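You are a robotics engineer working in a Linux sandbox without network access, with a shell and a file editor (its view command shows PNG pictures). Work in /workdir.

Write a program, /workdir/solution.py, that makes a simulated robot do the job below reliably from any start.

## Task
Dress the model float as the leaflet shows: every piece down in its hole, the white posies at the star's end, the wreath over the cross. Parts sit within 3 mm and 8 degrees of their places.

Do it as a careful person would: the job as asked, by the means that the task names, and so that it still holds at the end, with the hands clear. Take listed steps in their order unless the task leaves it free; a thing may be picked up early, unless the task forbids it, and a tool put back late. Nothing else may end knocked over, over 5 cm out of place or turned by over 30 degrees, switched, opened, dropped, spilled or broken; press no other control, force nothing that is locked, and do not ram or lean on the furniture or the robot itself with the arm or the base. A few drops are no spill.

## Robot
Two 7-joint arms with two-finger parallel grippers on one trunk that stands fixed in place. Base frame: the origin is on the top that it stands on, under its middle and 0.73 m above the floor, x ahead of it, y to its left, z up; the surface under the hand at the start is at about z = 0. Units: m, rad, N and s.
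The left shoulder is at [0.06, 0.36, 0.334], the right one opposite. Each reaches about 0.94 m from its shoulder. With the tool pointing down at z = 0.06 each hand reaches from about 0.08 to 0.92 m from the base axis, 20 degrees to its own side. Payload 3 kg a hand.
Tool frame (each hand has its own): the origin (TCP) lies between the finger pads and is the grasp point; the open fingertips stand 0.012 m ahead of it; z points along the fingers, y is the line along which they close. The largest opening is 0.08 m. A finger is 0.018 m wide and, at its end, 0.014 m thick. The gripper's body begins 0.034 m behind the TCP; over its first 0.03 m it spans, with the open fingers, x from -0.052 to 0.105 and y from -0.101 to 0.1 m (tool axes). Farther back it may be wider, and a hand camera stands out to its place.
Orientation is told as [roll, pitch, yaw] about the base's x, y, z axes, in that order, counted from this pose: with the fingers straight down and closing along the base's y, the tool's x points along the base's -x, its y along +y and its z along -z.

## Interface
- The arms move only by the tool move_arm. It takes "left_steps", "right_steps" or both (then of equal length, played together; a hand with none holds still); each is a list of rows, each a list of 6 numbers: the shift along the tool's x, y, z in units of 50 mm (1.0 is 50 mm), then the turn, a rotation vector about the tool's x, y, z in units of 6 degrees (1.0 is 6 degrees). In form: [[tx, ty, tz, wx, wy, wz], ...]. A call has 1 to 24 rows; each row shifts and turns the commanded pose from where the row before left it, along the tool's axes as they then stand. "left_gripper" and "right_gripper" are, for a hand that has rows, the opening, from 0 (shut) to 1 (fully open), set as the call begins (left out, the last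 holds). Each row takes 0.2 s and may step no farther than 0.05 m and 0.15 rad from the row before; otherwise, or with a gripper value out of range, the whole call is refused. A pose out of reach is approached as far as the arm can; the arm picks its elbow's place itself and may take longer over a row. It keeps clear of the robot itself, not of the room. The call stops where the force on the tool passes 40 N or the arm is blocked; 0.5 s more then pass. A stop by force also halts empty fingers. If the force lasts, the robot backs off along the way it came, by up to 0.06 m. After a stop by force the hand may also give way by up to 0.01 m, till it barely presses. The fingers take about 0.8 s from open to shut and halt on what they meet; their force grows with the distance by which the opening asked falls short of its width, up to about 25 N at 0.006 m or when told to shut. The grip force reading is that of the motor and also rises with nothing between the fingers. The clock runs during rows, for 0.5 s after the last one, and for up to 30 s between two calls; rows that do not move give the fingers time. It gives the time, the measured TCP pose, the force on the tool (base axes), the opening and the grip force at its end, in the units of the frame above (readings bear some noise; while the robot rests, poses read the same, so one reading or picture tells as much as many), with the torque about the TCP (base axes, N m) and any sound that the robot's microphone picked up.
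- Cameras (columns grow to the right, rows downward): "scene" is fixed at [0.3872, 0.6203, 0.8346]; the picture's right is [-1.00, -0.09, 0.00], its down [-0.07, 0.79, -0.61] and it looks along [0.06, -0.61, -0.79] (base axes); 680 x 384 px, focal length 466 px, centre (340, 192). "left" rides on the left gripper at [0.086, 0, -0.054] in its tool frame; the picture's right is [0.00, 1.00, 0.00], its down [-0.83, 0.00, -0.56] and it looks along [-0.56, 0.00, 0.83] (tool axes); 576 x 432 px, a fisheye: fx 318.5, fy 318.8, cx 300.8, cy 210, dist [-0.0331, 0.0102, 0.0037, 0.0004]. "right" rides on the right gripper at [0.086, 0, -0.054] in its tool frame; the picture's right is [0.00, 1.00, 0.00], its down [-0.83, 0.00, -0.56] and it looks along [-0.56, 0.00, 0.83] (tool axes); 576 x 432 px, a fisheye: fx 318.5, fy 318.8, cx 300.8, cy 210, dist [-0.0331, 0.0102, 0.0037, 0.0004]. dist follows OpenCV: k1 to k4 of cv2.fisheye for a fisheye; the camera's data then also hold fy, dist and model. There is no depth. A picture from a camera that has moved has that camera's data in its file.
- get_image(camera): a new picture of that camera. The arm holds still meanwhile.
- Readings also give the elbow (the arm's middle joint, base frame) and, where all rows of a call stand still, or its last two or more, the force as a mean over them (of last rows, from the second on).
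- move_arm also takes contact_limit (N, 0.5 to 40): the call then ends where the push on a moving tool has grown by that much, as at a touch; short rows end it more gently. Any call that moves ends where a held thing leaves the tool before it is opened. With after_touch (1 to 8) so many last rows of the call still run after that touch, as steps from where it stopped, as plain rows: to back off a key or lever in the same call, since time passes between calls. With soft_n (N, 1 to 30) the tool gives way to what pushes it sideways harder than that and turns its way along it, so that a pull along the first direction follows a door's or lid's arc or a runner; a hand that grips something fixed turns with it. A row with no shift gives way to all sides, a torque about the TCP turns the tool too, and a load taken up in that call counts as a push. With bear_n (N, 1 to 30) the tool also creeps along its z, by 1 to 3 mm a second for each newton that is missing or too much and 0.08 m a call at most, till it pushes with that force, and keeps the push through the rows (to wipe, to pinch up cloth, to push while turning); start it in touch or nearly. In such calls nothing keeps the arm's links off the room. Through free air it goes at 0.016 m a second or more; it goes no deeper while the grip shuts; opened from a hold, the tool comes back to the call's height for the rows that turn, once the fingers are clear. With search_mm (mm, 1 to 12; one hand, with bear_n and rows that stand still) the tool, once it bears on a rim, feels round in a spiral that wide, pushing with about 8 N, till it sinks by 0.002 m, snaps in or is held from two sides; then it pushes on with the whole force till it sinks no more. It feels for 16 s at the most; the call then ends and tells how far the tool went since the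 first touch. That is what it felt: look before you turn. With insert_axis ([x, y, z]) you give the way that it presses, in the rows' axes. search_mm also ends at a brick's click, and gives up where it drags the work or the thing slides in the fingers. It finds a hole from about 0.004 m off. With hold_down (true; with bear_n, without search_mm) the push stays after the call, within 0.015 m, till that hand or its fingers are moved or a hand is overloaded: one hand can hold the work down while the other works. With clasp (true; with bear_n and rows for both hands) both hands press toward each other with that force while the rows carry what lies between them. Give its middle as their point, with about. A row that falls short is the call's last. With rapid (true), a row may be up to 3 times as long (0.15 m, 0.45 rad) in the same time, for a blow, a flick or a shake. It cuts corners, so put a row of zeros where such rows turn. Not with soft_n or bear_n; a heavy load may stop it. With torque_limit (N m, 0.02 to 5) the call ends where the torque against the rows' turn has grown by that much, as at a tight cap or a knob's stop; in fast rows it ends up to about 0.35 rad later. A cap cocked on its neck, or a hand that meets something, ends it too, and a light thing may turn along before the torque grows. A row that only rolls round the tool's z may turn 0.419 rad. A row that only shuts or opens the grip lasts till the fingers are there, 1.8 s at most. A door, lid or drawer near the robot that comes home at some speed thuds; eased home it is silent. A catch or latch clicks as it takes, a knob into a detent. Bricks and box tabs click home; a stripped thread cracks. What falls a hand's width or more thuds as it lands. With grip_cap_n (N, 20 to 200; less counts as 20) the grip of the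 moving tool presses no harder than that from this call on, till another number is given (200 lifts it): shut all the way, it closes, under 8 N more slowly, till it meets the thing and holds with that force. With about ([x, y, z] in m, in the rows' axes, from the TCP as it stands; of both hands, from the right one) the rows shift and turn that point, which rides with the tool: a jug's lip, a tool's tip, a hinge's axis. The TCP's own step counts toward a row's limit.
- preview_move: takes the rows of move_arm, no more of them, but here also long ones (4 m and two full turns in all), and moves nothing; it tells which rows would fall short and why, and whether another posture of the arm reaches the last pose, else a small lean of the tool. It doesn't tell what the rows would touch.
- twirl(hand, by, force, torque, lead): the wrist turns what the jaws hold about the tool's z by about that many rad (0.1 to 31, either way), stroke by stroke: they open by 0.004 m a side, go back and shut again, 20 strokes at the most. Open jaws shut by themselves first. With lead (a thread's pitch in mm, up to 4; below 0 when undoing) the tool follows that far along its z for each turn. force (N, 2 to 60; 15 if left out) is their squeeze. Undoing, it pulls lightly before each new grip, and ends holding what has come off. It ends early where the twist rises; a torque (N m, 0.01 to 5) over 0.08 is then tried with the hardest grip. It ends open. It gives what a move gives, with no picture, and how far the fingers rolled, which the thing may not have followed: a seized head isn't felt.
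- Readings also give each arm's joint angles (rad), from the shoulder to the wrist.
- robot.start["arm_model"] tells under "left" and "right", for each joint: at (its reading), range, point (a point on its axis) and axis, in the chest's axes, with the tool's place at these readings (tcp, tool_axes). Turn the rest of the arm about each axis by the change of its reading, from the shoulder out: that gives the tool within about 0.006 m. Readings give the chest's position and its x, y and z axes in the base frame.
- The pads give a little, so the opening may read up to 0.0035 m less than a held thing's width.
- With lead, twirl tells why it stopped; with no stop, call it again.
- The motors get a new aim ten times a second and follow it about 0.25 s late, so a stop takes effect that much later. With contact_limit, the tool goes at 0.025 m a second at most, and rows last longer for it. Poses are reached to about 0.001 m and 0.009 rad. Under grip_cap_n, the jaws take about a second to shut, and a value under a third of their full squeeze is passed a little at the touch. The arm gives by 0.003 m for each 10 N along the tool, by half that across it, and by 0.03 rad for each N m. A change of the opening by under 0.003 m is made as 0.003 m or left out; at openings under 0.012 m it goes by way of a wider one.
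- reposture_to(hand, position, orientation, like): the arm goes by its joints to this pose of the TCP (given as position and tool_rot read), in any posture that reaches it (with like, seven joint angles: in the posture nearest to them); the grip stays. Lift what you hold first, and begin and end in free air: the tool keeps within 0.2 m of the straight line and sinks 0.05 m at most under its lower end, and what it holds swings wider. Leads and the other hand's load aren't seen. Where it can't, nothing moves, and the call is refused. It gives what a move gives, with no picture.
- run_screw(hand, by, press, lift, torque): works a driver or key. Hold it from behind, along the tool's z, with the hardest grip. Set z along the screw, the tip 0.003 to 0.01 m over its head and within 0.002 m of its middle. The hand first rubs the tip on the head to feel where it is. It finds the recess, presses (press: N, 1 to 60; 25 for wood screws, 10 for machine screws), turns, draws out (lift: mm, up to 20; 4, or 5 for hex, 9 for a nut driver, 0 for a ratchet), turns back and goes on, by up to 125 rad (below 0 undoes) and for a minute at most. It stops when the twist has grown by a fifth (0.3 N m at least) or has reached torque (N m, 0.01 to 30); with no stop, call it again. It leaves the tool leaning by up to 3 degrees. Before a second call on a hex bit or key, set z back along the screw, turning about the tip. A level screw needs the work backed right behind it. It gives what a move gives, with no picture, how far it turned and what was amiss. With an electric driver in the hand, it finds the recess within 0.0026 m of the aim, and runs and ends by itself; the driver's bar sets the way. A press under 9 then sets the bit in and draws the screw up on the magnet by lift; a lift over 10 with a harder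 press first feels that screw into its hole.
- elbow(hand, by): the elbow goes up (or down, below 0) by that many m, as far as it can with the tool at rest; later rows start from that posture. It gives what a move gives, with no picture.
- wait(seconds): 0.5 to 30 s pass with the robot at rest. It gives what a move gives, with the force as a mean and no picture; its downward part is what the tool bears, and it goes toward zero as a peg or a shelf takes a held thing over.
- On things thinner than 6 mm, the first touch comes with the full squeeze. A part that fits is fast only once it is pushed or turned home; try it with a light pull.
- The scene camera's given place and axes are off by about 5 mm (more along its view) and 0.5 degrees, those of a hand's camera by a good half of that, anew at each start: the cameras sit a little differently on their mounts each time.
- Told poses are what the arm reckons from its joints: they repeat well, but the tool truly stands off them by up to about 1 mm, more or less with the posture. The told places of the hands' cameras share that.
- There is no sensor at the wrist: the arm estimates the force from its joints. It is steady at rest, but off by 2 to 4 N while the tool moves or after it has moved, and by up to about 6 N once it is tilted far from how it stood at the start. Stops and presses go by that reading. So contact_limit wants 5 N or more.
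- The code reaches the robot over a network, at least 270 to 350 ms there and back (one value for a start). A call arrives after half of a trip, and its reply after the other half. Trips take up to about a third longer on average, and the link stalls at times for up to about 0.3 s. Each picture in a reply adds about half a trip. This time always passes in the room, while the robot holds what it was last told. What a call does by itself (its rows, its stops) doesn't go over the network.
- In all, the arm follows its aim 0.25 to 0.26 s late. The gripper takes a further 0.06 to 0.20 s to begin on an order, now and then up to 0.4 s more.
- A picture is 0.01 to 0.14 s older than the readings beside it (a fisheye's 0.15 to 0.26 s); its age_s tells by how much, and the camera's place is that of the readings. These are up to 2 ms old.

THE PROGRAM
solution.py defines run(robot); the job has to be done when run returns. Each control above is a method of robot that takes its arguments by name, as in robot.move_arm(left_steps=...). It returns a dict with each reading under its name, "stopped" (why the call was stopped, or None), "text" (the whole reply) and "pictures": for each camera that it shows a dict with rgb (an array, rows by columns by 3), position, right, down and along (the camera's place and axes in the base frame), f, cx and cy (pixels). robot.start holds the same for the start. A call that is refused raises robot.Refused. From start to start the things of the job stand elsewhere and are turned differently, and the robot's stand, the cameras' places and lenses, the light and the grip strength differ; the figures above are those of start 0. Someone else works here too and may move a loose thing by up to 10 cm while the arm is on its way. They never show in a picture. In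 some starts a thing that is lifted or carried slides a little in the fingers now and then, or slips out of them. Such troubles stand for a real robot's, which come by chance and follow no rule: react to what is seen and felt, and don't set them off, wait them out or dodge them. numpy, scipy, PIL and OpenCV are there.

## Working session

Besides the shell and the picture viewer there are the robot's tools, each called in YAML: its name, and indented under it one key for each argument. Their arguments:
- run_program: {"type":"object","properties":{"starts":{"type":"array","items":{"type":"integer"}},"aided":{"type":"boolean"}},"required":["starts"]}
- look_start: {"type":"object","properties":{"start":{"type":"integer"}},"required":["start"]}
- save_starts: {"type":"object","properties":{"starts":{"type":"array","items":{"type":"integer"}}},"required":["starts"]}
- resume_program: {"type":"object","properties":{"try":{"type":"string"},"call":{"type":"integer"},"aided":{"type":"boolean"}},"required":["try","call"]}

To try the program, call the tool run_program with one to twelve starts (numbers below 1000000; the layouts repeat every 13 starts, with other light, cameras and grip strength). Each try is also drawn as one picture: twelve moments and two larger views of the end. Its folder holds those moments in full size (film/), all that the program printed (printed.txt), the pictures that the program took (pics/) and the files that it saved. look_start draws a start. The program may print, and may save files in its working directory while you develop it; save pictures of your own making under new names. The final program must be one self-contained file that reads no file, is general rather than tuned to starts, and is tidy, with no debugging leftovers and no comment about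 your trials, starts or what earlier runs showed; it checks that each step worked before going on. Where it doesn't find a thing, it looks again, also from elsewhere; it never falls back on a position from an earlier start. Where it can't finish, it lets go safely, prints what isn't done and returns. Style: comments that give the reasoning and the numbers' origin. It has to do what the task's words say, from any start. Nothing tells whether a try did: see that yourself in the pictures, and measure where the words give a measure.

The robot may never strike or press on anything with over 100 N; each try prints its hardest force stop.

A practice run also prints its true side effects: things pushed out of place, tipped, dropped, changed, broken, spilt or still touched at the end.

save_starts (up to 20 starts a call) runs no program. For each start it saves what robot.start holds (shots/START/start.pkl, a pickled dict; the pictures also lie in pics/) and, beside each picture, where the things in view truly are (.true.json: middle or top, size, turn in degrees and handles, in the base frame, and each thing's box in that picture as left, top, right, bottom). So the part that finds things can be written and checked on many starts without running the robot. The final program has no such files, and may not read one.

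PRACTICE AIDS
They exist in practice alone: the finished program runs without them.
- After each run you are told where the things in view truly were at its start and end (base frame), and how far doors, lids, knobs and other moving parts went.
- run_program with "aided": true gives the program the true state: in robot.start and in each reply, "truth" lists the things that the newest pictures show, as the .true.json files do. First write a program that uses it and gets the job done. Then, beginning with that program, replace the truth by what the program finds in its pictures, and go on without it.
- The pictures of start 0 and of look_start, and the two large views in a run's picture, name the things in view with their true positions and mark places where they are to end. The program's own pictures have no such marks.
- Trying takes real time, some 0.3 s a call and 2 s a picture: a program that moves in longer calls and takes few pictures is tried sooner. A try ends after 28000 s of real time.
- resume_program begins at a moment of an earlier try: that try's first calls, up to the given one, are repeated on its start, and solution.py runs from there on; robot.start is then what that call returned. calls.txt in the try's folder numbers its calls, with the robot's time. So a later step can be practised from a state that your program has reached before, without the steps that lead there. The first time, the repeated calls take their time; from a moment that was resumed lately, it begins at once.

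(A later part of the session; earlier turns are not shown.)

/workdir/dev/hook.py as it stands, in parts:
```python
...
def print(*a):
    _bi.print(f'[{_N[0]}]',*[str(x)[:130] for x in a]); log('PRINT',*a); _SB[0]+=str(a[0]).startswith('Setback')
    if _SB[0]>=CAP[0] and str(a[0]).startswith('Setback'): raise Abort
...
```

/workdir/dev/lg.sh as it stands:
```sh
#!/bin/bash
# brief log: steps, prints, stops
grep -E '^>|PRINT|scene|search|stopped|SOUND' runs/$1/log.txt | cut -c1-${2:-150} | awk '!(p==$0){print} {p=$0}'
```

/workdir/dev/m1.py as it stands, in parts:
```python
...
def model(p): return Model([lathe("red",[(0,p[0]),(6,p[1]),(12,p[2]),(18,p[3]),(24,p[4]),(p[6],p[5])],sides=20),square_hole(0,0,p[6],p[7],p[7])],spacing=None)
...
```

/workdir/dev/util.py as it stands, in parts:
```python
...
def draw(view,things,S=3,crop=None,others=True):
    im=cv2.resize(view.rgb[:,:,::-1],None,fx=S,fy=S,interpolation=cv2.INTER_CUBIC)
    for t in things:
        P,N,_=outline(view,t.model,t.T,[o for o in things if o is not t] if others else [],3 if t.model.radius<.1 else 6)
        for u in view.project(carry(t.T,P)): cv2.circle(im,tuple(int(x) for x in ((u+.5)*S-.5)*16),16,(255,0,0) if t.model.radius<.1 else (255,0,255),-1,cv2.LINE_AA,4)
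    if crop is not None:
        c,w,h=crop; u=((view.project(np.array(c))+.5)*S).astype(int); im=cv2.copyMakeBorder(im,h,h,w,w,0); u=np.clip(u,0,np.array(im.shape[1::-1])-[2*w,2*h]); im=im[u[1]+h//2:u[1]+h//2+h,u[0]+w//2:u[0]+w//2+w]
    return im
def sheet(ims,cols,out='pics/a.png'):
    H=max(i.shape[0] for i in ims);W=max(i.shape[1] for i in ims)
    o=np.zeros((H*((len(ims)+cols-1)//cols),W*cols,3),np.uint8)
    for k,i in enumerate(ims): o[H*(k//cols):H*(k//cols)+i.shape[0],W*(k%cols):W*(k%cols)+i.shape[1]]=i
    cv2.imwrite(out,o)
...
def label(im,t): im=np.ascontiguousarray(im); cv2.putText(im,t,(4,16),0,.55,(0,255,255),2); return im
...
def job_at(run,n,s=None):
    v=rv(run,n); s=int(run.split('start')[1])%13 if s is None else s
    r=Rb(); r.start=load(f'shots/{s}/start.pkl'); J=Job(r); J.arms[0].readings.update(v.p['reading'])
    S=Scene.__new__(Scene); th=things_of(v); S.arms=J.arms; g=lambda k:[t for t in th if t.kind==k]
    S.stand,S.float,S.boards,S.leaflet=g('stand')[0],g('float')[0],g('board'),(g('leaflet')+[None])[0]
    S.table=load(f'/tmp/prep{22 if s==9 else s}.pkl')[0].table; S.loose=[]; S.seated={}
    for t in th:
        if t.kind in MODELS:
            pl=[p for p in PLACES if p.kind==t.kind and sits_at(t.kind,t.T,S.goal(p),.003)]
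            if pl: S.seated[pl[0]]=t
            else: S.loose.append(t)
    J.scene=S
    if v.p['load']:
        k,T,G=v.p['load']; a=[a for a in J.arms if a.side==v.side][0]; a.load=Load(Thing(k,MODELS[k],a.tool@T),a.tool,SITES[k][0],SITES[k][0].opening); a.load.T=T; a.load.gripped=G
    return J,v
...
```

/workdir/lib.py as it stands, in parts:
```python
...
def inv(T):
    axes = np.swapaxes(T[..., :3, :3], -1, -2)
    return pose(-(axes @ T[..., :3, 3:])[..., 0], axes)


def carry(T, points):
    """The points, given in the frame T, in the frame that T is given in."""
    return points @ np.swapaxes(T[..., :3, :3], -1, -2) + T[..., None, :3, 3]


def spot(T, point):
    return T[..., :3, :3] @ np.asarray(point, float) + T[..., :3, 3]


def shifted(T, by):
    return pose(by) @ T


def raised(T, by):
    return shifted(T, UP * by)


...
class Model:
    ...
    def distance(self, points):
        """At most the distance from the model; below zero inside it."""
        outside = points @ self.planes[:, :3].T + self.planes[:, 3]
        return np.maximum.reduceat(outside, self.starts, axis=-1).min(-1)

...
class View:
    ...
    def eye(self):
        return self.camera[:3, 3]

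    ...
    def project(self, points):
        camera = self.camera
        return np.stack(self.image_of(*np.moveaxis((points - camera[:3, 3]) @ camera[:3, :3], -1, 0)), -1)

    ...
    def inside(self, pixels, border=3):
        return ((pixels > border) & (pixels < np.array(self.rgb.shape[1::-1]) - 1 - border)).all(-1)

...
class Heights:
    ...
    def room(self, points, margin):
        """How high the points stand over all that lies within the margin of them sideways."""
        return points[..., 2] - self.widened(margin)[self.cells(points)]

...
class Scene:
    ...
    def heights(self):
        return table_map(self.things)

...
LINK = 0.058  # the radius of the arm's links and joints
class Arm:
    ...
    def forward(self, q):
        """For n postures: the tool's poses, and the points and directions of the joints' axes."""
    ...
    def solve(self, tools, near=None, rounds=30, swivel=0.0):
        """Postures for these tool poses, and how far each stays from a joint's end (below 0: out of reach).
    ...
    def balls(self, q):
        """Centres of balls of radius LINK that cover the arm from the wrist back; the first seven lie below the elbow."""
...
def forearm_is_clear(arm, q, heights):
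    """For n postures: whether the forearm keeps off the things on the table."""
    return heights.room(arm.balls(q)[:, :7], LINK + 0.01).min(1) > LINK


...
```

run_program:
  starts: [21,35,25,23,24,14,19]
  aided: true

```text
start 21: the program ran to its end; ended at 1776 s after 1097 calls; force stops 0; side effects: none; picture: runs/017_start21/film.png
truly, at the start (base frame, m): model float middle [0.422, -0.003, 0.054], turned -50.0 degrees; white posy middle [0.75, -0.22, 0.013], turned 54.0 degrees; pink posy middle [0.654, -0.295, 0.019], turned 52.0 degrees; brass knocker middle [0.556, -0.053, 0.009], turned 40.0 degrees; gilt candlestick middle [0.73, -0.236, 0.026], turned 95.0 degrees; gilt candlestick middle [0.684, -0.257, 0.026], turned 163.0 degrees; little taper middle [0.581, -0.116, 0.037], turned 135.0 degrees; little lantern middle [0.621, -0.252, 0.054], turned 135.0 degrees; little lantern middle [0.577, -0.208, 0.054], turned 135.0 degrees; little taper middle [0.533, -0.164, 0.037], turned 135.0 degrees; wooden cross middle [0.529, -0.256, 0.076], turned 135.0 degrees; yellow wreath middle [0.356, 0.205, 0.027], turned 135.0 degrees; pink posy middle [0.313, 0.249, 0.044], turned 135.0 degrees; white posy middle [0.269, 0.293, 0.044], turned 135.0 degrees; little taper middle [0.308, 0.157, 0.037], turned 135.0 degrees; gilt candlestick middle [0.264, 0.201, 0.034], turned 135.0 degrees
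truly, at the end (base frame, m): model float middle [0.422, -0.003, 0.054], turned -51.0 degrees; white posy middle [0.438, -0.097, 0.104], turned -66.0 degrees; pink posy middle [0.51, -0.039, 0.104], turned 92.0 degrees; brass knocker middle [0.324, -0.084, 0.089], turned -53.0 degrees; gilt candlestick middle [0.387, -0.075, 0.122], turned 130.0 degrees; gilt candlestick middle [0.344, -0.023, 0.122], turned -159.0 degrees; little taper middle [0.344, -0.024, 0.166], turned 142.0 degrees; little lantern middle [0.27, -0.02, 0.114], turned -165.0 degrees; little lantern middle [0.376, -0.149, 0.114], turned 154.0 degrees; little taper middle [0.499, 0.016, 0.166], turned -175.0 degrees; wooden cross middle [0.422, -0.004, 0.185], turned 130.0 degrees; yellow wreath middle [0.423, -0.003, 0.228], turned 113.0 degrees; pink posy middle [0.405, 0.09, 0.104], turned 119.0 degrees; white posy middle [0.333, 0.032, 0.104], turned 123.0 degrees; little taper middle [0.455, 0.068, 0.166], turned 104.0 degrees; gilt candlestick middle [0.499, 0.016, 0.122], turned 106.0 degrees
[64] Setback: the right hand can't get there from its posture.
[73] Setback: the right hand can't get there from its posture.
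[75] Setback: the right hand can't get there from its posture.
[99] Setback: the right hand can't get there from its posture.
[138] Setback: the right hand can't get there from its posture.
[167] Setback: the right hand didn't get to its aim: stopped (right hand): the held thing left the tool; the commanded pose is now the m
[298] Setback: the knocker doesn't go into its place.
[312] Setback: the knocker doesn't go into its place.
[326] Setback: the knocker doesn't go into its place.
[340] Setback: the knocker doesn't go into its place.
[391] Setback: the knocker doesn't go into its place.
[480] Setback: the candlestick has slipped out of the fingers.
[1097] The float is dressed.
[1097] END cpu 280 rss 298 MB t 1776

start 35: the program ran to its end; ended at 1372 s after 845 calls; force stops 0; side effects: none; picture: runs/017_start35/film.png
truly, at the start (base frame, m): model float middle [0.417, -0.004, 0.054], turned -28.0 degrees; white posy middle [0.717, -0.156, 0.044], turned 135.0 degrees; pink posy middle [0.673, -0.112, 0.044], turned 135.0 degrees; brass knocker middle [0.629, -0.068, 0.029], turned 135.0 degrees; gilt candlestick middle [0.654, -0.305, 0.026], turned -41.0 degrees; gilt candlestick middle [0.73, -0.252, 0.011], turned 48.0 degrees; little taper middle [0.581, -0.116, 0.037], turned 135.0 degrees; little lantern middle [0.621, -0.252, 0.054], turned 135.0 degrees; little lantern middle [0.577, -0.208, 0.054], turned 135.0 degrees; little taper middle [0.533, -0.164, 0.037], turned 135.0 degrees; wooden cross middle [0.529, -0.256, 0.076], turned 135.0 degrees; yellow wreath middle [0.356, 0.205, 0.027], turned 135.0 degrees; pink posy middle [0.313, 0.249, 0.044], turned 135.0 degrees; white posy middle [0.269, 0.293, 0.044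], turned 135.0 degrees; little taper middle [0.308, 0.157, 0.037], turned 135.0 degrees; gilt candlestick middle [0.264, 0.201, 0.034], turned 135.0 degrees
truly, at the end (base frame, m): model float middle [0.418, -0.005, 0.054], turned -28.0 degrees; white posy middle [0.323, -0.007, 0.104], turned 169.0 degrees; pink posy middle [0.367, 0.075, 0.104], turned 167.0 degrees; brass knocker middle [0.358, -0.117, 0.089], turned 152.0 degrees; gilt candlestick middle [0.354, -0.052, 0.122], turned 11.0 degrees; gilt candlestick middle [0.421, 0.074, 0.122], turned 153.0 degrees; little taper middle [0.581, -0.116, 0.037], turned 135.0 degrees; little lantern middle [0.284, -0.078, 0.114], turned 175.0 degrees; little lantern middle [0.431, -0.156, 0.114], turned 148.0 degrees; little taper middle [0.533, -0.164, 0.037], turned 135.0 degrees; wooden cross middle [0.529, -0.256, 0.076], turned 135.0 degrees; yellow wreath middle [0.356, 0.205, 0.027], turned 135.0 degrees; pink posy middle [0.513, -0.003, 0.104], turned 108.0 degrees; white posy middle [0.469, -0.085, 0.104], turned 85.0 degrees; little taper middle [0.308, 0.157, 0.037], turned 135.0 degrees; gilt candlestick middle [0.414, -0.084, 0.122], turned 102.0 degrees
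[110] Setback: the mound doesn't go into its place.
[124] Setback: the mound doesn't go into its place.
[138] Setback: the mound doesn't go into its place.
[152] Setback: the mound doesn't go into its place.
[203] Setback: the mound doesn't go into its place.
[374] Setback: the right hand can't get there from its posture.
[641] Setback: no lantern is to be seen.
[720] Setback: the right hand can't get there from its posture.
[720] Setback: no lantern is to be seen.
[769] Setback: seen from near by, the lantern can't be got at.
[824] Setback: seen from near by, the lantern can't be got at.
[834] Setback: the right hand can't get there from its posture.
[836] Setback: the right hand can't get there from its posture.
[845] Setback: the right hand can't get there from its posture.
ABORTED at 845 t 1371.7 seated 13

start 25: the program ran to its end; ended at 478 s after 270 calls; force stops 0; side effects: may stick is still touched; picture: runs/017_start25/film.png
truly, at the start (base frame, m): model float middle [0.455, 0.01, 0.054], turned -41.0 degrees; white posy middle [0.66, -0.297, 0.013], turned 84.0 degrees; pink posy middle [0.651, -0.383, 0.013], turned 110.0 degrees; brass knocker middle [0.743, -0.083, 0.009], turned 6.0 degrees; gilt candlestick middle [0.669, -0.211, 0.034], turned 133.0 degrees; gilt candlestick middle [0.732, -0.248, 0.026], turned 132.0 degrees; little taper middle [0.585, -0.12, 0.037], turned 133.0 degrees; little lantern middle [0.619, -0.257, 0.054], turned 133.0 degrees; little lantern middle [0.577, -0.212, 0.054], turned 133.0 degrees; little taper middle [0.535, -0.166, 0.037], turned 133.0 degrees; wooden cross middle [0.527, -0.258, 0.076], turned 133.0 degrees; yellow wreath middle [0.356, 0.205, 0.027], turned 135.0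 degrees; pink posy middle [0.313, 0.249, 0.044], turned 135.0 degrees; white posy middle [0.351, 0.313, 0.013], turned -79.0 degrees; little taper middle [0.308, 0.157, 0.037], turned 135.0 degrees; gilt candlestick middle [0.057, 0.185, 0.011], turned -149.0 degrees
truly, at the end (base frame, m): model float middle [0.455, 0.01, 0.054], turned -41.0 degrees; white posy middle [0.66, -0.297, 0.013], turned 84.0 degrees; pink posy middle [0.651, -0.383, 0.013], turned 110.0 degrees; brass knocker middle [0.372, -0.085, 0.089], turned -41.0 degrees; gilt candlestick middle [0.434, -0.066, 0.122], turned 157.0 degrees; gilt candlestick middle [0.383, -0.022, 0.122], turned 157.0 degrees; little taper middle [0.585, -0.12, 0.037], turned 133.0 degrees; little lantern middle [0.619, -0.257, 0.054], turned 133.0 degrees; little lantern middle [0.577, -0.212, 0.054], turned 133.0 degrees; little taper middle [0.535, -0.166, 0.037], turned 133.0 degrees; wooden cross middle [0.527, -0.258, 0.076], turned 133.0 degrees; yellow wreath middle [0.356, 0.205, 0.027], turned 135.0 degrees; pink posy middle [0.313, 0.249, 0.044], turned 135.0 degrees; white posy middle [0.351, 0.313, 0.013], turned -79.0 degrees; little taper middle [0.308, 0.157, 0.037], turned 135.0 degrees; gilt candlestick middle [0.496, -0.438, 0.138], turned 67.0 degrees
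[270] Setback: the right hand didn't get to its aim: stopped in row 2 (right hand): the arm was blocked (forearm on something outside); 
[270] Setback: the left camera couldn't look over the table.
[270] Setback: the left camera couldn't look over the table.
[270] Setback: the left camera couldn't look over the table.
[270] Setback: the left camera couldn't look over the table.
[270] Setback: the left camera couldn't look over the table.
[270] Setback: the left camera couldn't look over the table.
[270] Setback: the left camera couldn't look over the table.
[270] Setback: the left camera couldn't look over the table.
[270] Setback: the left camera couldn't look over the table.
[270] Setback: the left camera couldn't look over the table.
[270] Setback: the left camera couldn't look over the table.
[270] Setback: the left camera couldn't look over the table.
[270] Setback: the left camera couldn't look over the table.
ABORTED at 270 t 477.4 seated 5

start 23: the program ran to its end; ended at 1745 s after 1121 calls; force stops 0; side effects: none; picture: runs/017_start23/film.png
truly, at the start (base frame, m): model float middle [0.433, 0.01, 0.054], turned 143.0 degrees; white posy middle [0.793, -0.169, 0.013], turned 142.0 degrees; pink posy middle [0.677, -0.269, 0.013], turned 130.0 degrees; brass knocker middle [0.754, -0.06, 0.009], turned -61.0 degrees; gilt candlestick middle [0.758, -0.201, 0.026], turned -106.0 degrees; gilt candlestick middle [0.558, -0.388, 0.026], turned 104.0 degrees; little taper middle [0.581, -0.116, 0.037], turned 135.0 degrees; little lantern middle [0.621, -0.252, 0.054], turned 135.0 degrees; little lantern middle [0.462, -0.164, 0.047], turned -122.0 degrees; little taper middle [0.533, -0.164, 0.037], turned 135.0 degrees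; wooden cross middle [0.529, -0.256, 0.076], turned 135.0 degrees; yellow wreath middle [0.356, 0.205, 0.027], turned 135.0 degrees; pink posy middle [0.313, 0.249, 0.044], turned 135.0 degrees; white posy middle [0.269, 0.293, 0.044], turned 135.0 degrees; little taper middle [0.308, 0.157, 0.037], turned 135.0 degrees; gilt candlestick middle [0.264, 0.201, 0.034], turned 135.0 degrees
truly, at the end (base frame, m): model float middle [0.433, 0.01, 0.054], turned 143.0 degrees; white posy middle [0.394, 0.096, 0.104], turned -105.0 degrees; pink posy middle [0.339, 0.022, 0.104], turned 126.0 degrees; brass knocker middle [0.508, 0.112, 0.089], turned 143.0 degrees; gilt candlestick middle [0.448, 0.088, 0.122], turned -68.0 degrees; gilt candlestick middle [0.504, 0.048, 0.122], turned 156.0 degrees; little taper middle [0.504, 0.048, 0.166], turned 144.0 degrees; little lantern middle [0.575, 0.062, 0.114], turned 158.0 degrees; little lantern middle [0.423, -0.142, 0.114], turned -132.0 degrees; little taper middle [0.448, 0.088, 0.166], turned 144.0 degrees; wooden cross middle [0.432, 0.011, 0.185], turned 143.0 degrees; yellow wreath middle [0.433, 0.011, 0.228], turned 119.0 degrees; pink posy middle [0.471, -0.077, 0.104], turned 99.0 degrees; white posy middle [0.526, -0.003, 0.104], turned 96.0 degrees; little taper middle [0.362, -0.027, 0.166], turned 100.0 degrees; gilt candlestick middle [0.417, -0.068, 0.122], turned 103.0 degrees
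[130] Setback: seen from near by, the knocker can't be got at.
[142] Setback: the knocker can't be got at.
[875] Setback: the cross didn't stay in its place.
[1121] The float is dressed.
[1121] END cpu 235 rss 281 MB t 1744

start 24: the program ran to its end; ended at 3003 s after 1669 calls; force stops 0; side effects: may cross on the floor; picture: runs/017_start24/film.png
truly, at the start (base frame, m): model float middle [0.413, -0.017, 0.054], turned 124.0 degrees; white posy middle [0.715, -0.149, 0.044], turned 136.0 degrees; pink posy middle [0.67, -0.106, 0.044], turned 136.0 degrees; brass knocker middle [0.709, -0.036, 0.009], turned 112.0 degrees; gilt candlestick middle [0.65, -0.311, 0.026], turned 138.0 degrees; gilt candlestick middle [0.609, -0.355, 0.026], turned -13.0 degrees; little taper middle [0.578, -0.113, 0.037], turned 136.0 degrees; little lantern middle [0.621, -0.247, 0.054], turned 136.0 degrees; little lantern middle [0.576, -0.205, 0.054], turned 136.0 degrees; little taper middle [0.531, -0.162, 0.037], turned 136.0 degrees; wooden cross middle [0.529, -0.254, 0.076], turned 136.0 degrees; yellow wreath middle [0.347, 0.176, 0.027], turned 134.0 degrees; pink posy middle [0.341, 0.324, 0.013], turned -11.0 degrees; white posy middle [0.26, 0.265, 0.044], turned 134.0 degrees; little taper middle [0.298, 0.129, 0.037], turned 134.0 degrees; gilt candlestick middle [0.255, 0.173, 0.034], turned 134.0 degrees
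truly, at the end (base frame, m): model float middle [0.413, -0.017, 0.054], turned 124.0 degrees; white posy middle [0.498, -0.06, 0.104], turned 148.0 degrees; pink posy middle [0.422, -0.112, 0.104], turned 147.0 degrees; brass knocker middle [0.518, 0.054, 0.089], turned -56.0 degrees; gilt candlestick middle [0.454, 0.052, 0.122], turned 168.0 degrees; gilt candlestick middle [0.492, -0.004, 0.122], turned 20.0 degrees; little taper middle [0.492, -0.004, 0.166], turned 152.0 degrees; little lantern middle [0.565, -0.013, 0.114], turned 163.0 degrees; little lantern middle [0.472, 0.124, 0.114], turned 166.0 degrees; little taper middle [0.454, 0.051, 0.166], turned 148.0 degrees; wooden cross middle [0.77, 0.14, -0.723], turned 105.0 degrees; yellow wreath middle [0.347, 0.176, 0.027], turned 134.0 degrees; pink posy middle [0.329, 0.026, 0.104], turned 98.0 degrees; white posy middle [0.404, 0.078, 0.104], turned 138.0 degrees; little taper middle [0.373, -0.086, 0.166], turned 84.0 degrees; gilt candlestick middle [0.373, -0.086, 0.122], turned 89.0 degrees
[122] Setback: the knocker doesn't go into its place.
[136] Setback: the knocker doesn't go into its place.
[150] Setback: the knocker doesn't go into its place.
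[403] Setback: the white posy didn't stay in its place.
[781] Setback: the cross didn't stay in its place.
[873] Setback: no cross is to be seen.
[962] Setback: no cross is to be seen.
[1068] Setback: no cross is to be seen.
[1158] Setback: no cross is to be seen.
[1239] Setback: no cross is to be seen.
[1317] Setback: no cross is to be seen.
[1422] Setback: no cross is to be seen.
[1611] Setback: no cross is to be seen.
ABORTED at 1669 t 3002.0 seated 18

start 14: the program ran to its end; ended at 1438 s after 924 calls; force stops 0; side effects: none; picture: runs/017_start14/film.png
truly, at the start (base frame, m): model float middle [0.406, -0.005, 0.054], turned 134.0 degrees; white posy middle [0.685, -0.256, 0.013], turned -24.0 degrees; pink posy middle [0.649, -0.331, 0.013], turned -177.0 degrees; brass knocker middle [0.629, -0.068, 0.029], turned 135.0 degrees; gilt candlestick middle [0.572, -0.386, 0.011], turned 26.0 degrees; gilt candlestick middle [0.738, -0.237, 0.026], turned -144.0 degrees; little taper middle [0.581, -0.116, 0.037], turned 135.0 degrees; little lantern middle [0.621, -0.252, 0.054], turned 135.0 degrees; little lantern middle [0.577, -0.208, 0.054], turned 135.0 degrees; little taper middle [0.533, -0.164, 0.037], turned 135.0 degrees; wooden cross middle [0.529, -0.256, 0.076], turned 135.0 degrees; yellow wreath middle [0.356, 0.205, 0.027], turned 135.0 degrees; pink posy middle [0.313, 0.249, 0.044], turned 135.0 degrees; white posy middle [0.269, 0.293, 0.044], turned 135.0 degrees; little taper middle [0.308, 0.157, 0.037], turned 135.0 degrees; gilt candlestick middle [0.257, 0.032, 0.016], turned 67.0 degrees
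truly, at the end (base frame, m): model float middle [0.406, -0.005, 0.054], turned 134.0 degrees; white posy middle [0.381, 0.087, 0.104], turned 20.0 degrees; pink posy middle [0.315, 0.023, 0.104], turned 88.0 degrees; brass knocker middle [0.497, 0.084, 0.089], turned 134.0 degrees; gilt candlestick middle [0.378, -0.08, 0.122], turned -166.0 degrees; gilt candlestick middle [0.481, 0.021, 0.122], turned -123.0 degrees; little taper middle [0.481, 0.021, 0.166], turned 132.0 degrees; little lantern middle [0.555, 0.024, 0.114], turned 153.0 degrees; little lantern middle [0.439, 0.143, 0.114], turned 171.0 degrees; little taper middle [0.331, -0.031, 0.166], turned 18.0 degrees; wooden cross middle [0.405, -0.005, 0.185], turned 134.0 degrees; yellow wreath middle [0.406, -0.005, 0.228], turned 129.0 degrees; pink posy middle [0.431, -0.097, 0.104], turned 100.0 degrees; white posy middle [0.496, -0.032, 0.104], turned 90.0 degrees; little taper middle [0.378, -0.08, 0.166], turned 97.0 degrees; gilt candlestick middle [0.433, 0.069, 0.122], turned 24.0 degrees
[230] Setback: seen from near by, the candlestick can't be got at.
[806] Setback: the taper didn't stay in its place.
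[924] The float is dressed.
[924] END cpu 209 rss 292 MB t 1438

start 19: the program ran to its end; ended at 1563 s after 1017 calls; force stops 0; side effects: none; picture: runs/017_start19/film.png
truly, at the start (base frame, m): model float middle [0.429, 0.018, 0.054], turned 138.0 degrees; white posy middle [0.717, -0.156, 0.044], turned 135.0 degrees; pink posy middle [0.704, -0.24, 0.013], turned -17.0 degrees; brass knocker middle [0.575, -0.025, 0.009], turned 28.0 degrees; gilt candlestick middle [0.647, -0.329, 0.026], turned 178.0 degrees; gilt candlestick middle [0.625, -0.16, 0.034], turned 135.0 degrees; little taper middle [0.581, -0.116, 0.037], turned 135.0 degrees; little lantern middle [0.621, -0.252, 0.054], turned 135.0 degrees; little lantern middle [0.577, -0.208, 0.054], turned 135.0 degrees; little taper middle [0.533, -0.164, 0.037], turned 135.0 degrees; wooden cross middle [0.529, -0.256, 0.076], turned 135.0 degrees; yellow wreath middle [0.353, 0.212, 0.027], turned 137.0 degrees; pink posy middle [0.364, 0.316, 0.013], turned -36.0 degrees; white posy middle [0.3, 0.072, 0.027], turned 147.0 degrees; little taper middle [0.307, 0.162, 0.037], turned 137.0 degrees; gilt candlestick middle [0.261, 0.204, 0.034], turned 137.0 degrees
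truly, at the end (base frame, m): model float middle [0.429, 0.018, 0.054], turned 138.0 degrees; white posy middle [0.521, -0.004, 0.104], turned 155.0 degrees; pink posy middle [0.336, 0.04, 0.104], turned 161.0 degrees; brass knocker middle [0.514, 0.113, 0.089], turned 138.0 degrees; gilt candlestick middle [0.502, 0.049, 0.122], turned -153.0 degrees; gilt candlestick middle [0.452, 0.095, 0.122], turned 156.0 degrees; little taper middle [0.503, 0.049, 0.166], turned 152.0 degrees; little lantern middle [0.576, 0.057, 0.114], turned 159.0 degrees; little lantern middle [0.452, 0.169, 0.114], turned 174.0 degrees; little taper middle [0.405, -0.057, 0.166], turned 172.0 degrees; wooden cross middle [0.429, 0.017, 0.185], turned 138.0 degrees; yellow wreath middle [0.429, 0.018, 0.228], turned 127.0 degrees; pink posy middle [0.459, -0.072, 0.104], turned 62.0 degrees; white posy middle [0.3, 0.072, 0.026], turned 150.0 degrees; little taper middle [0.355, -0.011, 0.166], turned 129.0 degrees; gilt candlestick middle [0.405, -0.057, 0.122], turned 104.0 degrees
[360] Setback: the white posy can't be got at.
[374] Setback: the white posy can't be got at.
[388] Setback: the white posy can't be got at.
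[402] Setback: the white posy can't be got at.
[451] Setback: the white posy can't be got at.
[465] Setback: the white posy can't be got at.
[479] Setback: the white posy can't be got at.
[493] Setback: the white posy can't be got at.
[902] Setback: the white posy can't be got at.
[916] Setback: the white posy can't be got at.
[930] Setback: the white posy can't be got at.
[944] Setback: the white posy can't be got at.
[1003] Setback: the white posy can't be got at.
[1017] Setback: the white posy can't be got at.
ABORTED at 1017 t 1562.3 seated 19
```

```bash
cd /workdir
for s in 25; do dev/lg.sh 017_start$s 200 | tail -32 | head -22; done; grep -n -B14 'the arm was blocked' runs/017_start25/log.txt | head -24 | cut -c1-230
```

```text
> hand_over right  
> seat left candlestick@[-34.  72.] 
> take <candlestick [ 58. 185.  11.] right head31 m6.0 tilt1 op25 sk0 ptilt94> 
> lay_down right
    [270] t477 r move n3 [ 514.8 -447.1  143.5] q [-1.4  0.2  1.1  2.6 -0.5  0.3  0.6] F [ 1.  0. -1.] w18.1 stopped in row 2 (right hand): the arm was blocked (forearm on something outside)  
PRINT Setback: the right hand didn't get to its aim: stopped in row 2 (right hand): the arm was blocked (forearm on something outside); the commanded pose is now the measured one.
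> survey
PRINT Setback: the left camera couldn't look over the table.
> survey
PRINT Setback: the left camera couldn't look over the table.
> survey
PRINT Setback: the left camera couldn't look over the table.
> survey
PRINT Setback: the left camera couldn't look over the table.
> survey
PRINT Setback: the left camera couldn't look over the table.
> survey
PRINT Setback: the left camera couldn't look over the table.
> survey
PRINT Setback: the left camera couldn't look over the table.
> survey
PRINT Setback: the left camera couldn't look over the table.
435-      load candlestick [34.8  0.1 -0.4] [-0.99 -0.    0.15] s0.60
436-> lay_down right
437-    [261] t455 r move n3 [ 45.6 202.8 144.2] q [ 1.   0.4  0.6  2.2 -0.2  0.6 -0.4] F [ 1.  1. -1.] w18.1   
438-    [262] t458 r repo n0 [ 475.5 -112.1  274.3] q [ 0.4 -0.1  0.2  2.4 -0.1  0.9 -0.6] F [ 1. -0. -1.] w18.1   
439-    [263] t461 r repo n0 [ 392.2 -513.8  387.2] q [-0.4 -0.6 -0.   2.5 -0.   1.3 -0.8] F [ 0.  1. -1.] w18.1   
440-    [264] t465 l repo n0 [391.5 514.6 387.2] q [-0.4 -0.6 -0.   2.5 -0.   1.2 -0.8] F [ 0. -1. -2.] w25.4   
441-    [265] t468 r repo n0 [ 446.  -357.6  292. ] q [-0.  -0.4 -0.   2.6  0.1  1.1  0.7] F [-0.  0. -1.] w18.1   
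442-    [266] look right v071
443-      fit find_load candlestick n169 s0.53 w0.50 d[0.  0.2 0.2] r[0.1 0.1 0. ] true-err [-0.   0.  -0.6]
444-      load candlestick [34.8  0.2 -0.4] [-0.99  0.    0.15] s0.53
445-      fit confirm float n69 s0.73 w0.76 d[-0.4 -0.7 -0. ] r[ 0.  0. -0.] true-err [-0.8  0.   0. ]
446-      fit confirm board n83 s0.71 w0.68 d[-0.7 -0.2 -0. ] r[-0.   0.   0.3] 
447-    [267] t472 r repo n0 [ 391.5 -514.8  387.3] q [-0.4 -0.6  0.   2.5 -0.   1.3  0.7] F [-0.  0. -2.] w18.1   
448-    [268] t475 r repo n0 [ 508.2 -448.5  137.7] q [-1.4  0.2  1.1  2.6 -0.5  0.3  0.6] F [ 0.  1. -0.] w18.1   
449:    [270] t477 r move n3 [ 514.8 -447.1  143.5] q [-1.4  0.2  1.1  2.6 -0.5  0.3  0.6] F [ 1.  0. -1.] w18.1 stopped in row 2 (right hand): the arm was blocked (forearm on something outside)  
450:PRINT Setback: the right hand didn't get to its aim: stopped in row 2 (right hand): the arm was blocked (forearm on something outside); the commanded pose is now the measured one.
```

View /workdir/runs/017_start25/film.png

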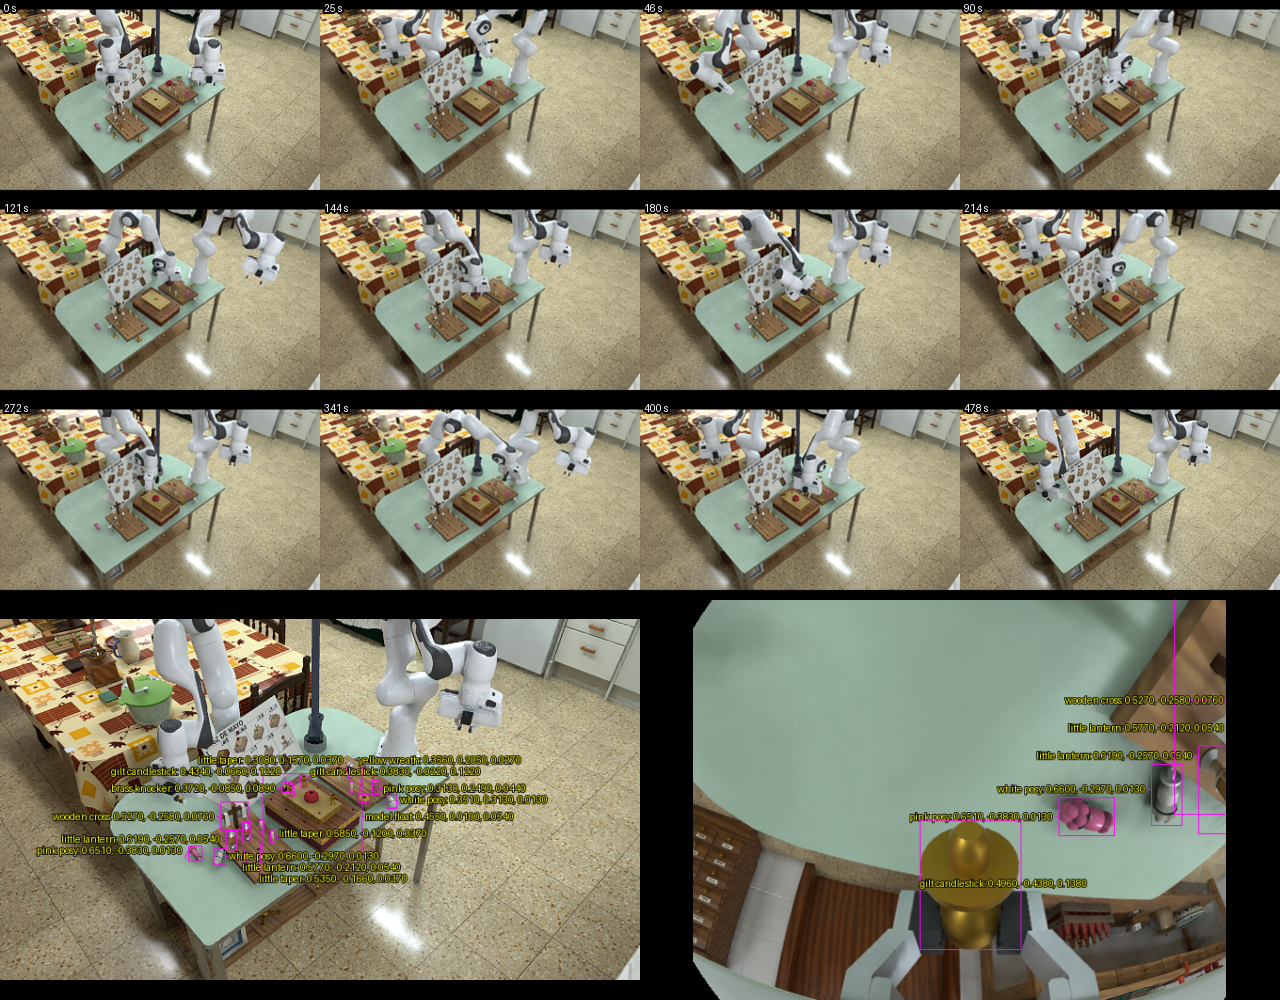

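```bash
cd /workdir && export OMP_NUM_THREADS=1 OPENBLAS_NUM_THREADS=1 && sed -n 450,456p runs/017_start25/log.txt | cut -c1-200; sed -i "s#S.table=load(f'/tmp/prep{22 if s==9 else s}.pkl')\[0\].table#S.table=load(f'dev/scene{22 if s==9 else s}.pkl')[0]#" dev/util.py; cat > dev/t28.py <<'E'
from dev.util import *
J,v=job_at('017_start25',71); S=J.scene; a=J.arms[1]
q=np.array([[-1.4,0.2,1.1,2.6,-0.5,0.3,0.6]]); T=a.forward(q)[0]; print(T[0,:3,3]); q=a.solve(shifted(T,np.array([.5148,-.4471,.1435])-T[0,:3,3]),q[0],4)[0]
B=a.balls(q)[0]; L=S.leaflet
print(q); print(np.c_[B*1e3,L.model.distance(carry(inv(L.T),B))*1e3-58, (S.heights().room(B,LINK+.01)-LINK)*1e3].round())
print((carry(L.T,L.model.corners)*1e3).round()[:8])
q2=np.array([[-1.4,0.2,1.1,2.6,-0.5,0.3,0.6]]); print(a.forward(q2)[1][0].round(3))
E
python -m dev.t28; python - <<'E'
import cv2,glob
fs=sorted(glob.glob('/workdir/runs/017_start25/film/*')); print(fs[-4:])
im=cv2.imread(fs[-3] if 'end' in fs[-1] else fs[-1]); print(im.shape)
E
ls runs/017_start25/film runs/017_start25/pics | tail -22 | tr '\n' ' '
```

```text
PRINT Setback: the right hand didn't get to its aim: stopped in row 2 (right hand): the arm was blocked (forearm on something outside); the commanded pose is now the measured one.
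> survey
    NOPATH right [-1.4  0.2  1.1  2.6 -0.5  0.3  0.6] [-0.4 -0.6  0.   2.5  0.   1.2 -0.8]
    NOPATH right [-1.4  0.2  1.1  2.6 -0.5  0.3  0.6] [-0.4 -0.6  0.   2.5  0.   1.2 -0.8]
    NOPATH right [-1.4  0.2  1.1  2.6 -0.5  0.3  0.6] [-0.4 -0.6  0.   2.5  0.   1.2 -0.8]
    NOPATH right [-1.4  0.2  1.1  2.6 -0.5  0.3  0.6] [-0.4 -0.6  0.   2.5  0.   1.2 -0.8]
    NOPATH right [-1.4  0.2  1.1  2.6 -0.5  0.3  0.6] [-0.4 -0.6  0.   2.5  0.   1.2 -0.8]
[ 0.52 -0.46  0.14]
[[-1.41  0.18  1.14  2.62 -0.47  0.29  0.6 ]]
[[ 474. -442.  360.   63.  302.]
 [ 391. -455.  331.   23.  272.]
 [ 381. -384.  328.  -10.   10.]
 [ 346. -396.  400.   66.   82.]
 [ 315. -429.  472.  151.  155.]
 [ 287. -460.  536.  227.  477.]
 [ 256. -461.  599.  289.  541.]
 [ 133. -489.  630.  365.  572.]
 [ 163. -384.  648.  322.  589.]
 [  -9. -371.  334.  106.  276.]
 [ 129. -349.  334.   55.  275.]
 [  62. -376.  427.  165.  369.]
 [  65. -390.  505.  236.  447.]
 [  67. -404.  583.  306.  525.]]
[[ 445. -264.    0.]
 [ 364. -390.  260.]
 [ 362. -393.  258.]
 [ 443. -267.    0.]
 [  89.  -35.    0.]
 [   7. -161.  260.]
 [   6. -163.  258.]
 [  87.  -37.    0.]]
[[ 0.06 -0.36  0.33]
 [ 0.06 -0.36  0.33]
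 [ 0.07 -0.42  0.64]
 [ 0.15 -0.45  0.64]
 [ 0.4  -0.47  0.33]
 [ 0.4  -0.47  0.33]
 [ 0.5  -0.46  0.24]]
['/workdir/runs/017_start25/film/08_272s.png', '/workdir/runs/017_start25/film/09_341s.png', '/workdir/runs/017_start25/film/10_400s.png', '/workdir/runs/017_start25/film/11_478s.png']
(400, 640, 3)
256_left.json 256_left.png 262_left.json 262_left.png 265_left.json 265_left.png 267_left.json 267_left.png 271_left.json 271_left.png 274_left.json 274_left.png 277_left.json 277_left.png 284_right.json 284_right.png 291_right.json 291_right.png 297_right.json 297_right.png 304_right.json 304_right.png 
```

```bash
cd /workdir && export OMP_NUM_THREADS=1 OPENBLAS_NUM_THREADS=1 && cat >> dev/t28.py <<'E'
import json
W=S.heights(); from scipy.spatial import cKDTree
tree=cKDTree(carry(L.T,L.model.cloud))
T=a.forward(q)[0]
for dz in (0,-.02,-.04,-.06,-.08,-.1,-.13):
    qq=a.solve(raised(T,dz),q[0],6)[0]; B=a.balls(qq)[0]; print(dz,qq.round(2),(B[2]*1e3).round(),'dist',(tree.query(B[:5])[0]*1e3-58).round(),forearm_is_clear(a,qq,W))
for sw in (0,-.7,.7,1.6):
    qq=a.solve(raised(T,-.13),swivel=sw)[0]; B=a.balls(qq)[0]; print(sw,qq.round(2),'dist',(tree.query(B[:5])[0]*1e3-58).round(),forearm_is_clear(a,qq,W))
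ims=[]
for n in (71,70):
  vv=rv('017_start25',n)
for n in range(1,13):
    vv=rv('017_start25',n); vv.mount=v.mount if vv.side=='right' else np.eye(4)
    if vv.side=='right' and vv.inside(vv.project(spot(L.T,(.2,.15,.26)))) or vv.inside(vv.project(spot(L.T,(-.2,.15,.26)))): ims.append(label(draw(vv,[L],1),str(n)))
sheet(ims[:6],3)
E
python -m dev.t28 | tail -11
```

```text
0 [[-1.41  0.18  1.14  2.62 -0.47  0.29  0.6 ]] [ 381. -384.  328.] dist [100.  42.  12.  82. 163.] [ True]
-0.02 [[-1.24  0.24  0.93  2.61 -0.64  0.26  0.73]] [ 375. -397.  307.] dist [ 88.  38. -10.  65. 149.] [False]
-0.04 [[-1.09  0.29  0.76  2.58 -0.77  0.22  0.83]] [ 371. -408.  286.] dist [ 78.  37. -26.  50. 135.] [False]
-0.06 [[-0.98  0.35  0.63  2.55 -0.9   0.2   0.94]] [ 368. -419.  266.] dist [ 70.  41. -30.  37. 122.] [False]
-0.08 [[-0.89  0.4   0.52  2.52 -1.02  0.17  1.04]] [ 366. -430.  246.] dist [ 66.  48. -18.  26. 110.] [False]
-0.1 [[-0.79  0.46  0.41  2.48 -1.13  0.13  1.13]] [ 365. -441.  226.] dist [64. 59.  0. 20. 99.] [False]
-0.13 [[-0.68  0.54  0.28  2.42 -1.29  0.09  1.29]] [ 366. -459.  197.] dist [63. 79. 29. 21. 84.] [False]
0 [[-0.22  0.48  0.03  2.56  0.01 -0.09  0.25]] dist [ 63.  -1. -34. -10.  44.] [False]
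-0.7 [[-0.21  0.48  0.04  2.56  0.13 -0.09  0.15]] dist [ 63.  -8. -24.  -1.  46.] [False]
0.7 [[-0.23  0.48  0.02  2.56 -0.08 -0.09  0.33]] dist [ 63.   4. -40. -17.  44.] [False]
1.6 [[-0.75  0.56  0.34  2.41 -1.34  0.12  1.32]] dist [63. 81. 32. 26. 89.] [False]
```

View /workdir/pics/a.png

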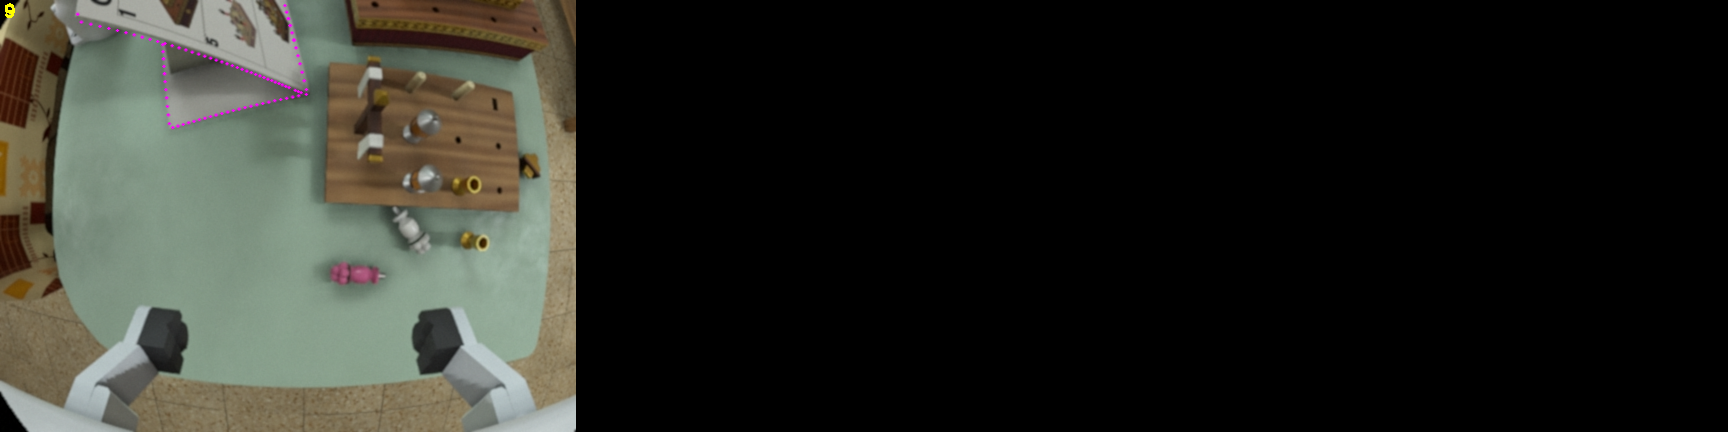

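```bash
cd /workdir && sed -n '/^> take <mound/,$p' runs/017_start21/log.txt | grep -v '      fit' | head -64 | cut -c1-215
```

```text
> take <mound [ 58. 168.  22.] right head14 m9.0 tilt13 op61 sk0 ptilt32> 
    [50] t97 l repo n0 [616.2 253.8 376.7] q [ 1.  -0.1 -0.9  2.1  0.1  1.   0.3] F [ 1. -0. -0.] w80.2   
    [51] t99 l repo n0 [586.3 631.  381.9] q [ 1.5 -0.3 -1.9  1.8 -0.   1.2 -0.8] F [-0. -1. -0.] w80.2   
    [52] t102 r repo n0 [ 443.8 -108.1  298.2] q [ 0.4 -0.2  0.2  2.4  0.3  1.   0.2] F [-2.  0. -1.] w80.2   
    [53] t104 r repo n0 [ 74.7 165.5 183.5] q [1.1 0.2 0.4 2.3 0.6 0.8 1.1] F [-1.  1. -2.] w80.2   
    [54] look right v019
    [55] t108 r repo n0 [ 445.  -110.1  296.7] q [ 0.3 -0.2  0.2  2.4  0.3  1.   0.4] F [-1.  1. -0.] w80.2   
    [56] t111 r repo n0 [ 392.2 -515.1  387.5] q [-0.4 -0.6 -0.   2.5 -0.   1.2 -0.4] F [-2.  0. -2.] w80.2   
    [57] t114 r repo n0 [ 469.4 -137.1  293.2] q [ 0.4 -0.2  0.1  2.4  0.1  1.  -1.1] F [-2. -0. -1.] w80.2   
    [58] t116 r repo n0 [131.7 168.8 162.6] q [ 1.2  0.2  0.2  2.3  0.2  0.7 -1.9] F [-1.  1. -0.] w80.2   
    [59] look right v020
    [60] t120 r repo n0 [ 469.4 -137.4  293.4] q [ 0.4 -0.2  0.1  2.4  0.1  1.  -1.8] F [-1.  2.  0.] w80.2   
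    [61] t123 r repo n0 [ 391.9 -514.9  387. ] q [-0.4 -0.6 -0.   2.5 -0.   1.3 -1.6] F [-1.  1. -0.] w80.2   
    [62] t126 r repo n0 [442.5 -93.6 365.9] q [-0.3 -0.6  1.   2.4  0.   1.  -1.5] F [-2.  2. -1.] w80.2   
    [63] REFUSED right reposture_to [-0.3 -0.6  1.   2.4  0.   1.  -1.5] [-0.3 -0.6  2.   2.2  0.1  0.8 -1.4] the right arm's order was refused: it found no way there; nothing moved
    [64] PREVIEW right hand would fall short: row 16 (row 16: the arm would meet the robot's body; short by 0.028 m and 0.052 rad; another posture of the arm reaches the last pose)
PRINT Setback: the right hand can't get there from its posture.
  chose <mound [ 58. 168.  22.] right head14 m9.0 tilt25 op61 sk0 ptilt32> 1.4s
> take <mound [ 58. 168.  22.] right head14 m9.0 tilt25 op61 sk0 ptilt32> 
    [65] t131 r repo n0 [ 391.3 -514.4  387.3] q [-0.4 -0.6 -0.   2.5 -0.   1.2 -0.2] F [-1.  2. -0.] w80.2   
    [66] t134 r repo n0 [ 451.  -113.2  288.6] q [ 0.3 -0.2  0.2  2.4  0.2  1.   0.4] F [-2.  2. -0.] w80.2   
    [67] t137 r repo n0 [ 79.  169.  157.2] q [1.1 0.3 0.3 2.2 0.5 0.8 1. ] F [-2.  1. -2.] w80.2   
    [68] look right v021
    [69] t141 r repo n0 [ 451.2 -113.   287.1] q [ 0.3 -0.2  0.2  2.4  0.2  1.   0.4] F [ 1.  2. -0.] w80.2   
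    [70] t144 r repo n0 [ 392.6 -514.1  387.6] q [-0.4 -0.6 -0.   2.5 -0.   1.3 -0.2] F [-0.  2.  1.] w80.2   
    [71] t148 r repo n0 [444.3 -95.5 363.9] q [-0.3 -0.6  1.   2.4  0.   1.  -0.8] F [-2.  3. -0.] w80.2   
    [72] REFUSED right reposture_to [-0.3 -0.6  1.   2.4  0.   1.  -0.8] [-0.3 -0.6  2.   2.2  0.1  0.7 -1.4] the right arm's order was refused: it found no way there; nothing moved
    [73] PREVIEW right hand would fall short: row 16 (row 16: the arm would meet the robot's body; short by 0.036 m and 0.105 rad; no clear posture reaches the last pose from here; it does with the tool turned by [-
PRINT Setback: the right hand can't get there from its posture.
  chose <mound [ 58. 168.  22.] right head14 m4.5 tilt21 op61 sk0 ptilt32> 1.8s
> take <mound [ 58. 168.  22.] right head14 m4.5 tilt21 op61 sk0 ptilt32> 
    [74] REFUSED right reposture_to [-0.3 -0.6  1.   2.4  0.   1.  -0.8] [-0.3 -0.6  2.   2.2  0.1  0.8 -1.4] the right arm's order was refused: it found no way there; nothing moved
    [75] PREVIEW right hand would fall short: row 16 (row 16: the arm would meet the robot's body; short by 0.028 m and 0.07 rad; no clear posture reaches the last pose from here; it does with the tool turned by [0.
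PRINT Setback: the right hand can't get there from its posture.
  chose <mound [ 58. 168.  22.] right head22 m4.5 tilt16 op60 sk0 ptilt32> 1.7s
> take <mound [ 58. 168.  22.] right head22 m4.5 tilt16 op60 sk0 ptilt32> 
    [76] t156 r repo n0 [ 79.2 168.1 158. ] q [1.1 0.3 0.3 2.2 0.5 0.8 1. ] F [-2.  2. -0.] w80.2   
    [77] look right v022
    [79] t160 r move n3 [ 78.5 168.8 290.2] q [1.1 0.1 0.4 2.1 0.5 1.1 1.1] F [-2.  0. -1.] w80.2   
    [80] REFUSED right reposture_to [1.1 0.1 0.4 2.1 0.5 1.1 1.1] [-0.  -0.4  1.7  2.1 -0.1  1.1 -1.4] the right arm's order was refused: it found no way there; nothing moved
    [82] t167 r move n24 [ 41.3 168.2 335. ] q [ 0.   0.3  1.8  2.1 -0.6  1.2 -0.3] F [0. 2. 0.] w80.2   
    [84] t170 r move n8 [ 36.7 169.9 290.3] q [ 0.4  0.7  1.6  2.  -1.1  1.6 -0.7] F [-1.  2.  2.] w80.2   
    [86] t173 r move n4 grip=1.0 [ 36.2 169.6 151.1] q [ 0.5  1.1  1.5  2.1 -1.4  1.7 -0.5] F [-1.  3.  1.] w80.2   
    [87] look right v023
    [89] t176 r move n4 [ 35.9 169.3 331.5] q [ 0.4  1.   1.8  2.  -1.2  1.9 -0.6] F [-2.  1. -0.] w80.2   
    [90] t178 r repo n0 [ 24.4 109.8 195.8] q [ 0.8  0.5  1.   2.  -0.5  1.5 -1.3] F [-3.  3.  0.] w80.2   
    OTHER POSTURE [ 1.01 -0.02  0.39  2.09  0.18  1.12 -1.87] [ 1.14 -0.02  0.27  2.09  0.17  1.11 -1.87]
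    [91] t180 r repo n0 [124.6 170.8 331.5] q [ 1.  -0.   0.4  2.1  0.2  1.1 -1.9] F [-2.  3. -1.] w80.2   
    [93] t182 r move n4 grip=1.0 [124.3 171.9 152.3] q [ 1.1  0.3  0.3  2.3  0.1  0.7 -1.9] F [-1.  0. -0.] w80.2   
    [94] look right v024
  chose <mound [ 58. 168.  21.] right head22 m9.0 tilt28 op60 sk0 ptilt32> 1.3s
    [95] t186 r repo n0 [ 471.5 -134.4  287. ] q [ 0.4 -0.2  0.1  2.4  0.1  1.  -1.4] F [-1.  2. -0.] w80.2   
    [96] t189 r repo n0 [ 391.3 -514.5  387.6] q [-0.4 -0.6  0.   2.5  0.   1.2 -1. ] F [-2.  0. -0.] w80.2   
    [97] t192 r repo n0 [449.4 -77.9 369.5] q [-0.4 -0.6  1.1  2.4  0.1  0.9 -0.5] F [-1.  2.  0.] w80.2   
    [98] REFUSED right reposture_to [-0.4 -0.6  1.1  2.4  0.1  0.9 -0.5] [-0.5 -0.7  2.2  2.2  0.2  0.6 -0.1] the right arm's order was refused: it found no way there; nothing moved
    [99] PREVIEW right hand would fall short: row 16 (row 16: the arm would meet the robot's body; short by 0.02 m and 0.017 rad; another posture of the arm reaches the last pose)
PRINT Setback: the right hand can't get there from its posture.
> survey
    [100] t195 r repo n0 [ 391.4 -514.8  387. ] q [-0.4 -0.6 -0.   2.5 -0.   1.2 -0.8] F [-2.  3.  0.] w80.2   
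    [101] t199 l repo n0 [310.3 303.1 302.9] q [ 0.1 -0.6 -0.   2.7  0.2  1.5  0.4] F [-1. -1.  0.] w80.2   
    [102] look left v025
    [103] t202 l repo n0 [468.   56.1 303.3] q [ 0.4 -0.1  0.1  2.3  0.7  1.1  1.2] F [-0. -1. -1.] w80.2   
    [104] look left v026
    [105] t205 l repo n0 [466.7 -18.7 303.4] q [0.6 0.4 0.2 1.5 0.1 1.8 0.3] F [-0. -1.  0.] w80.2   
```

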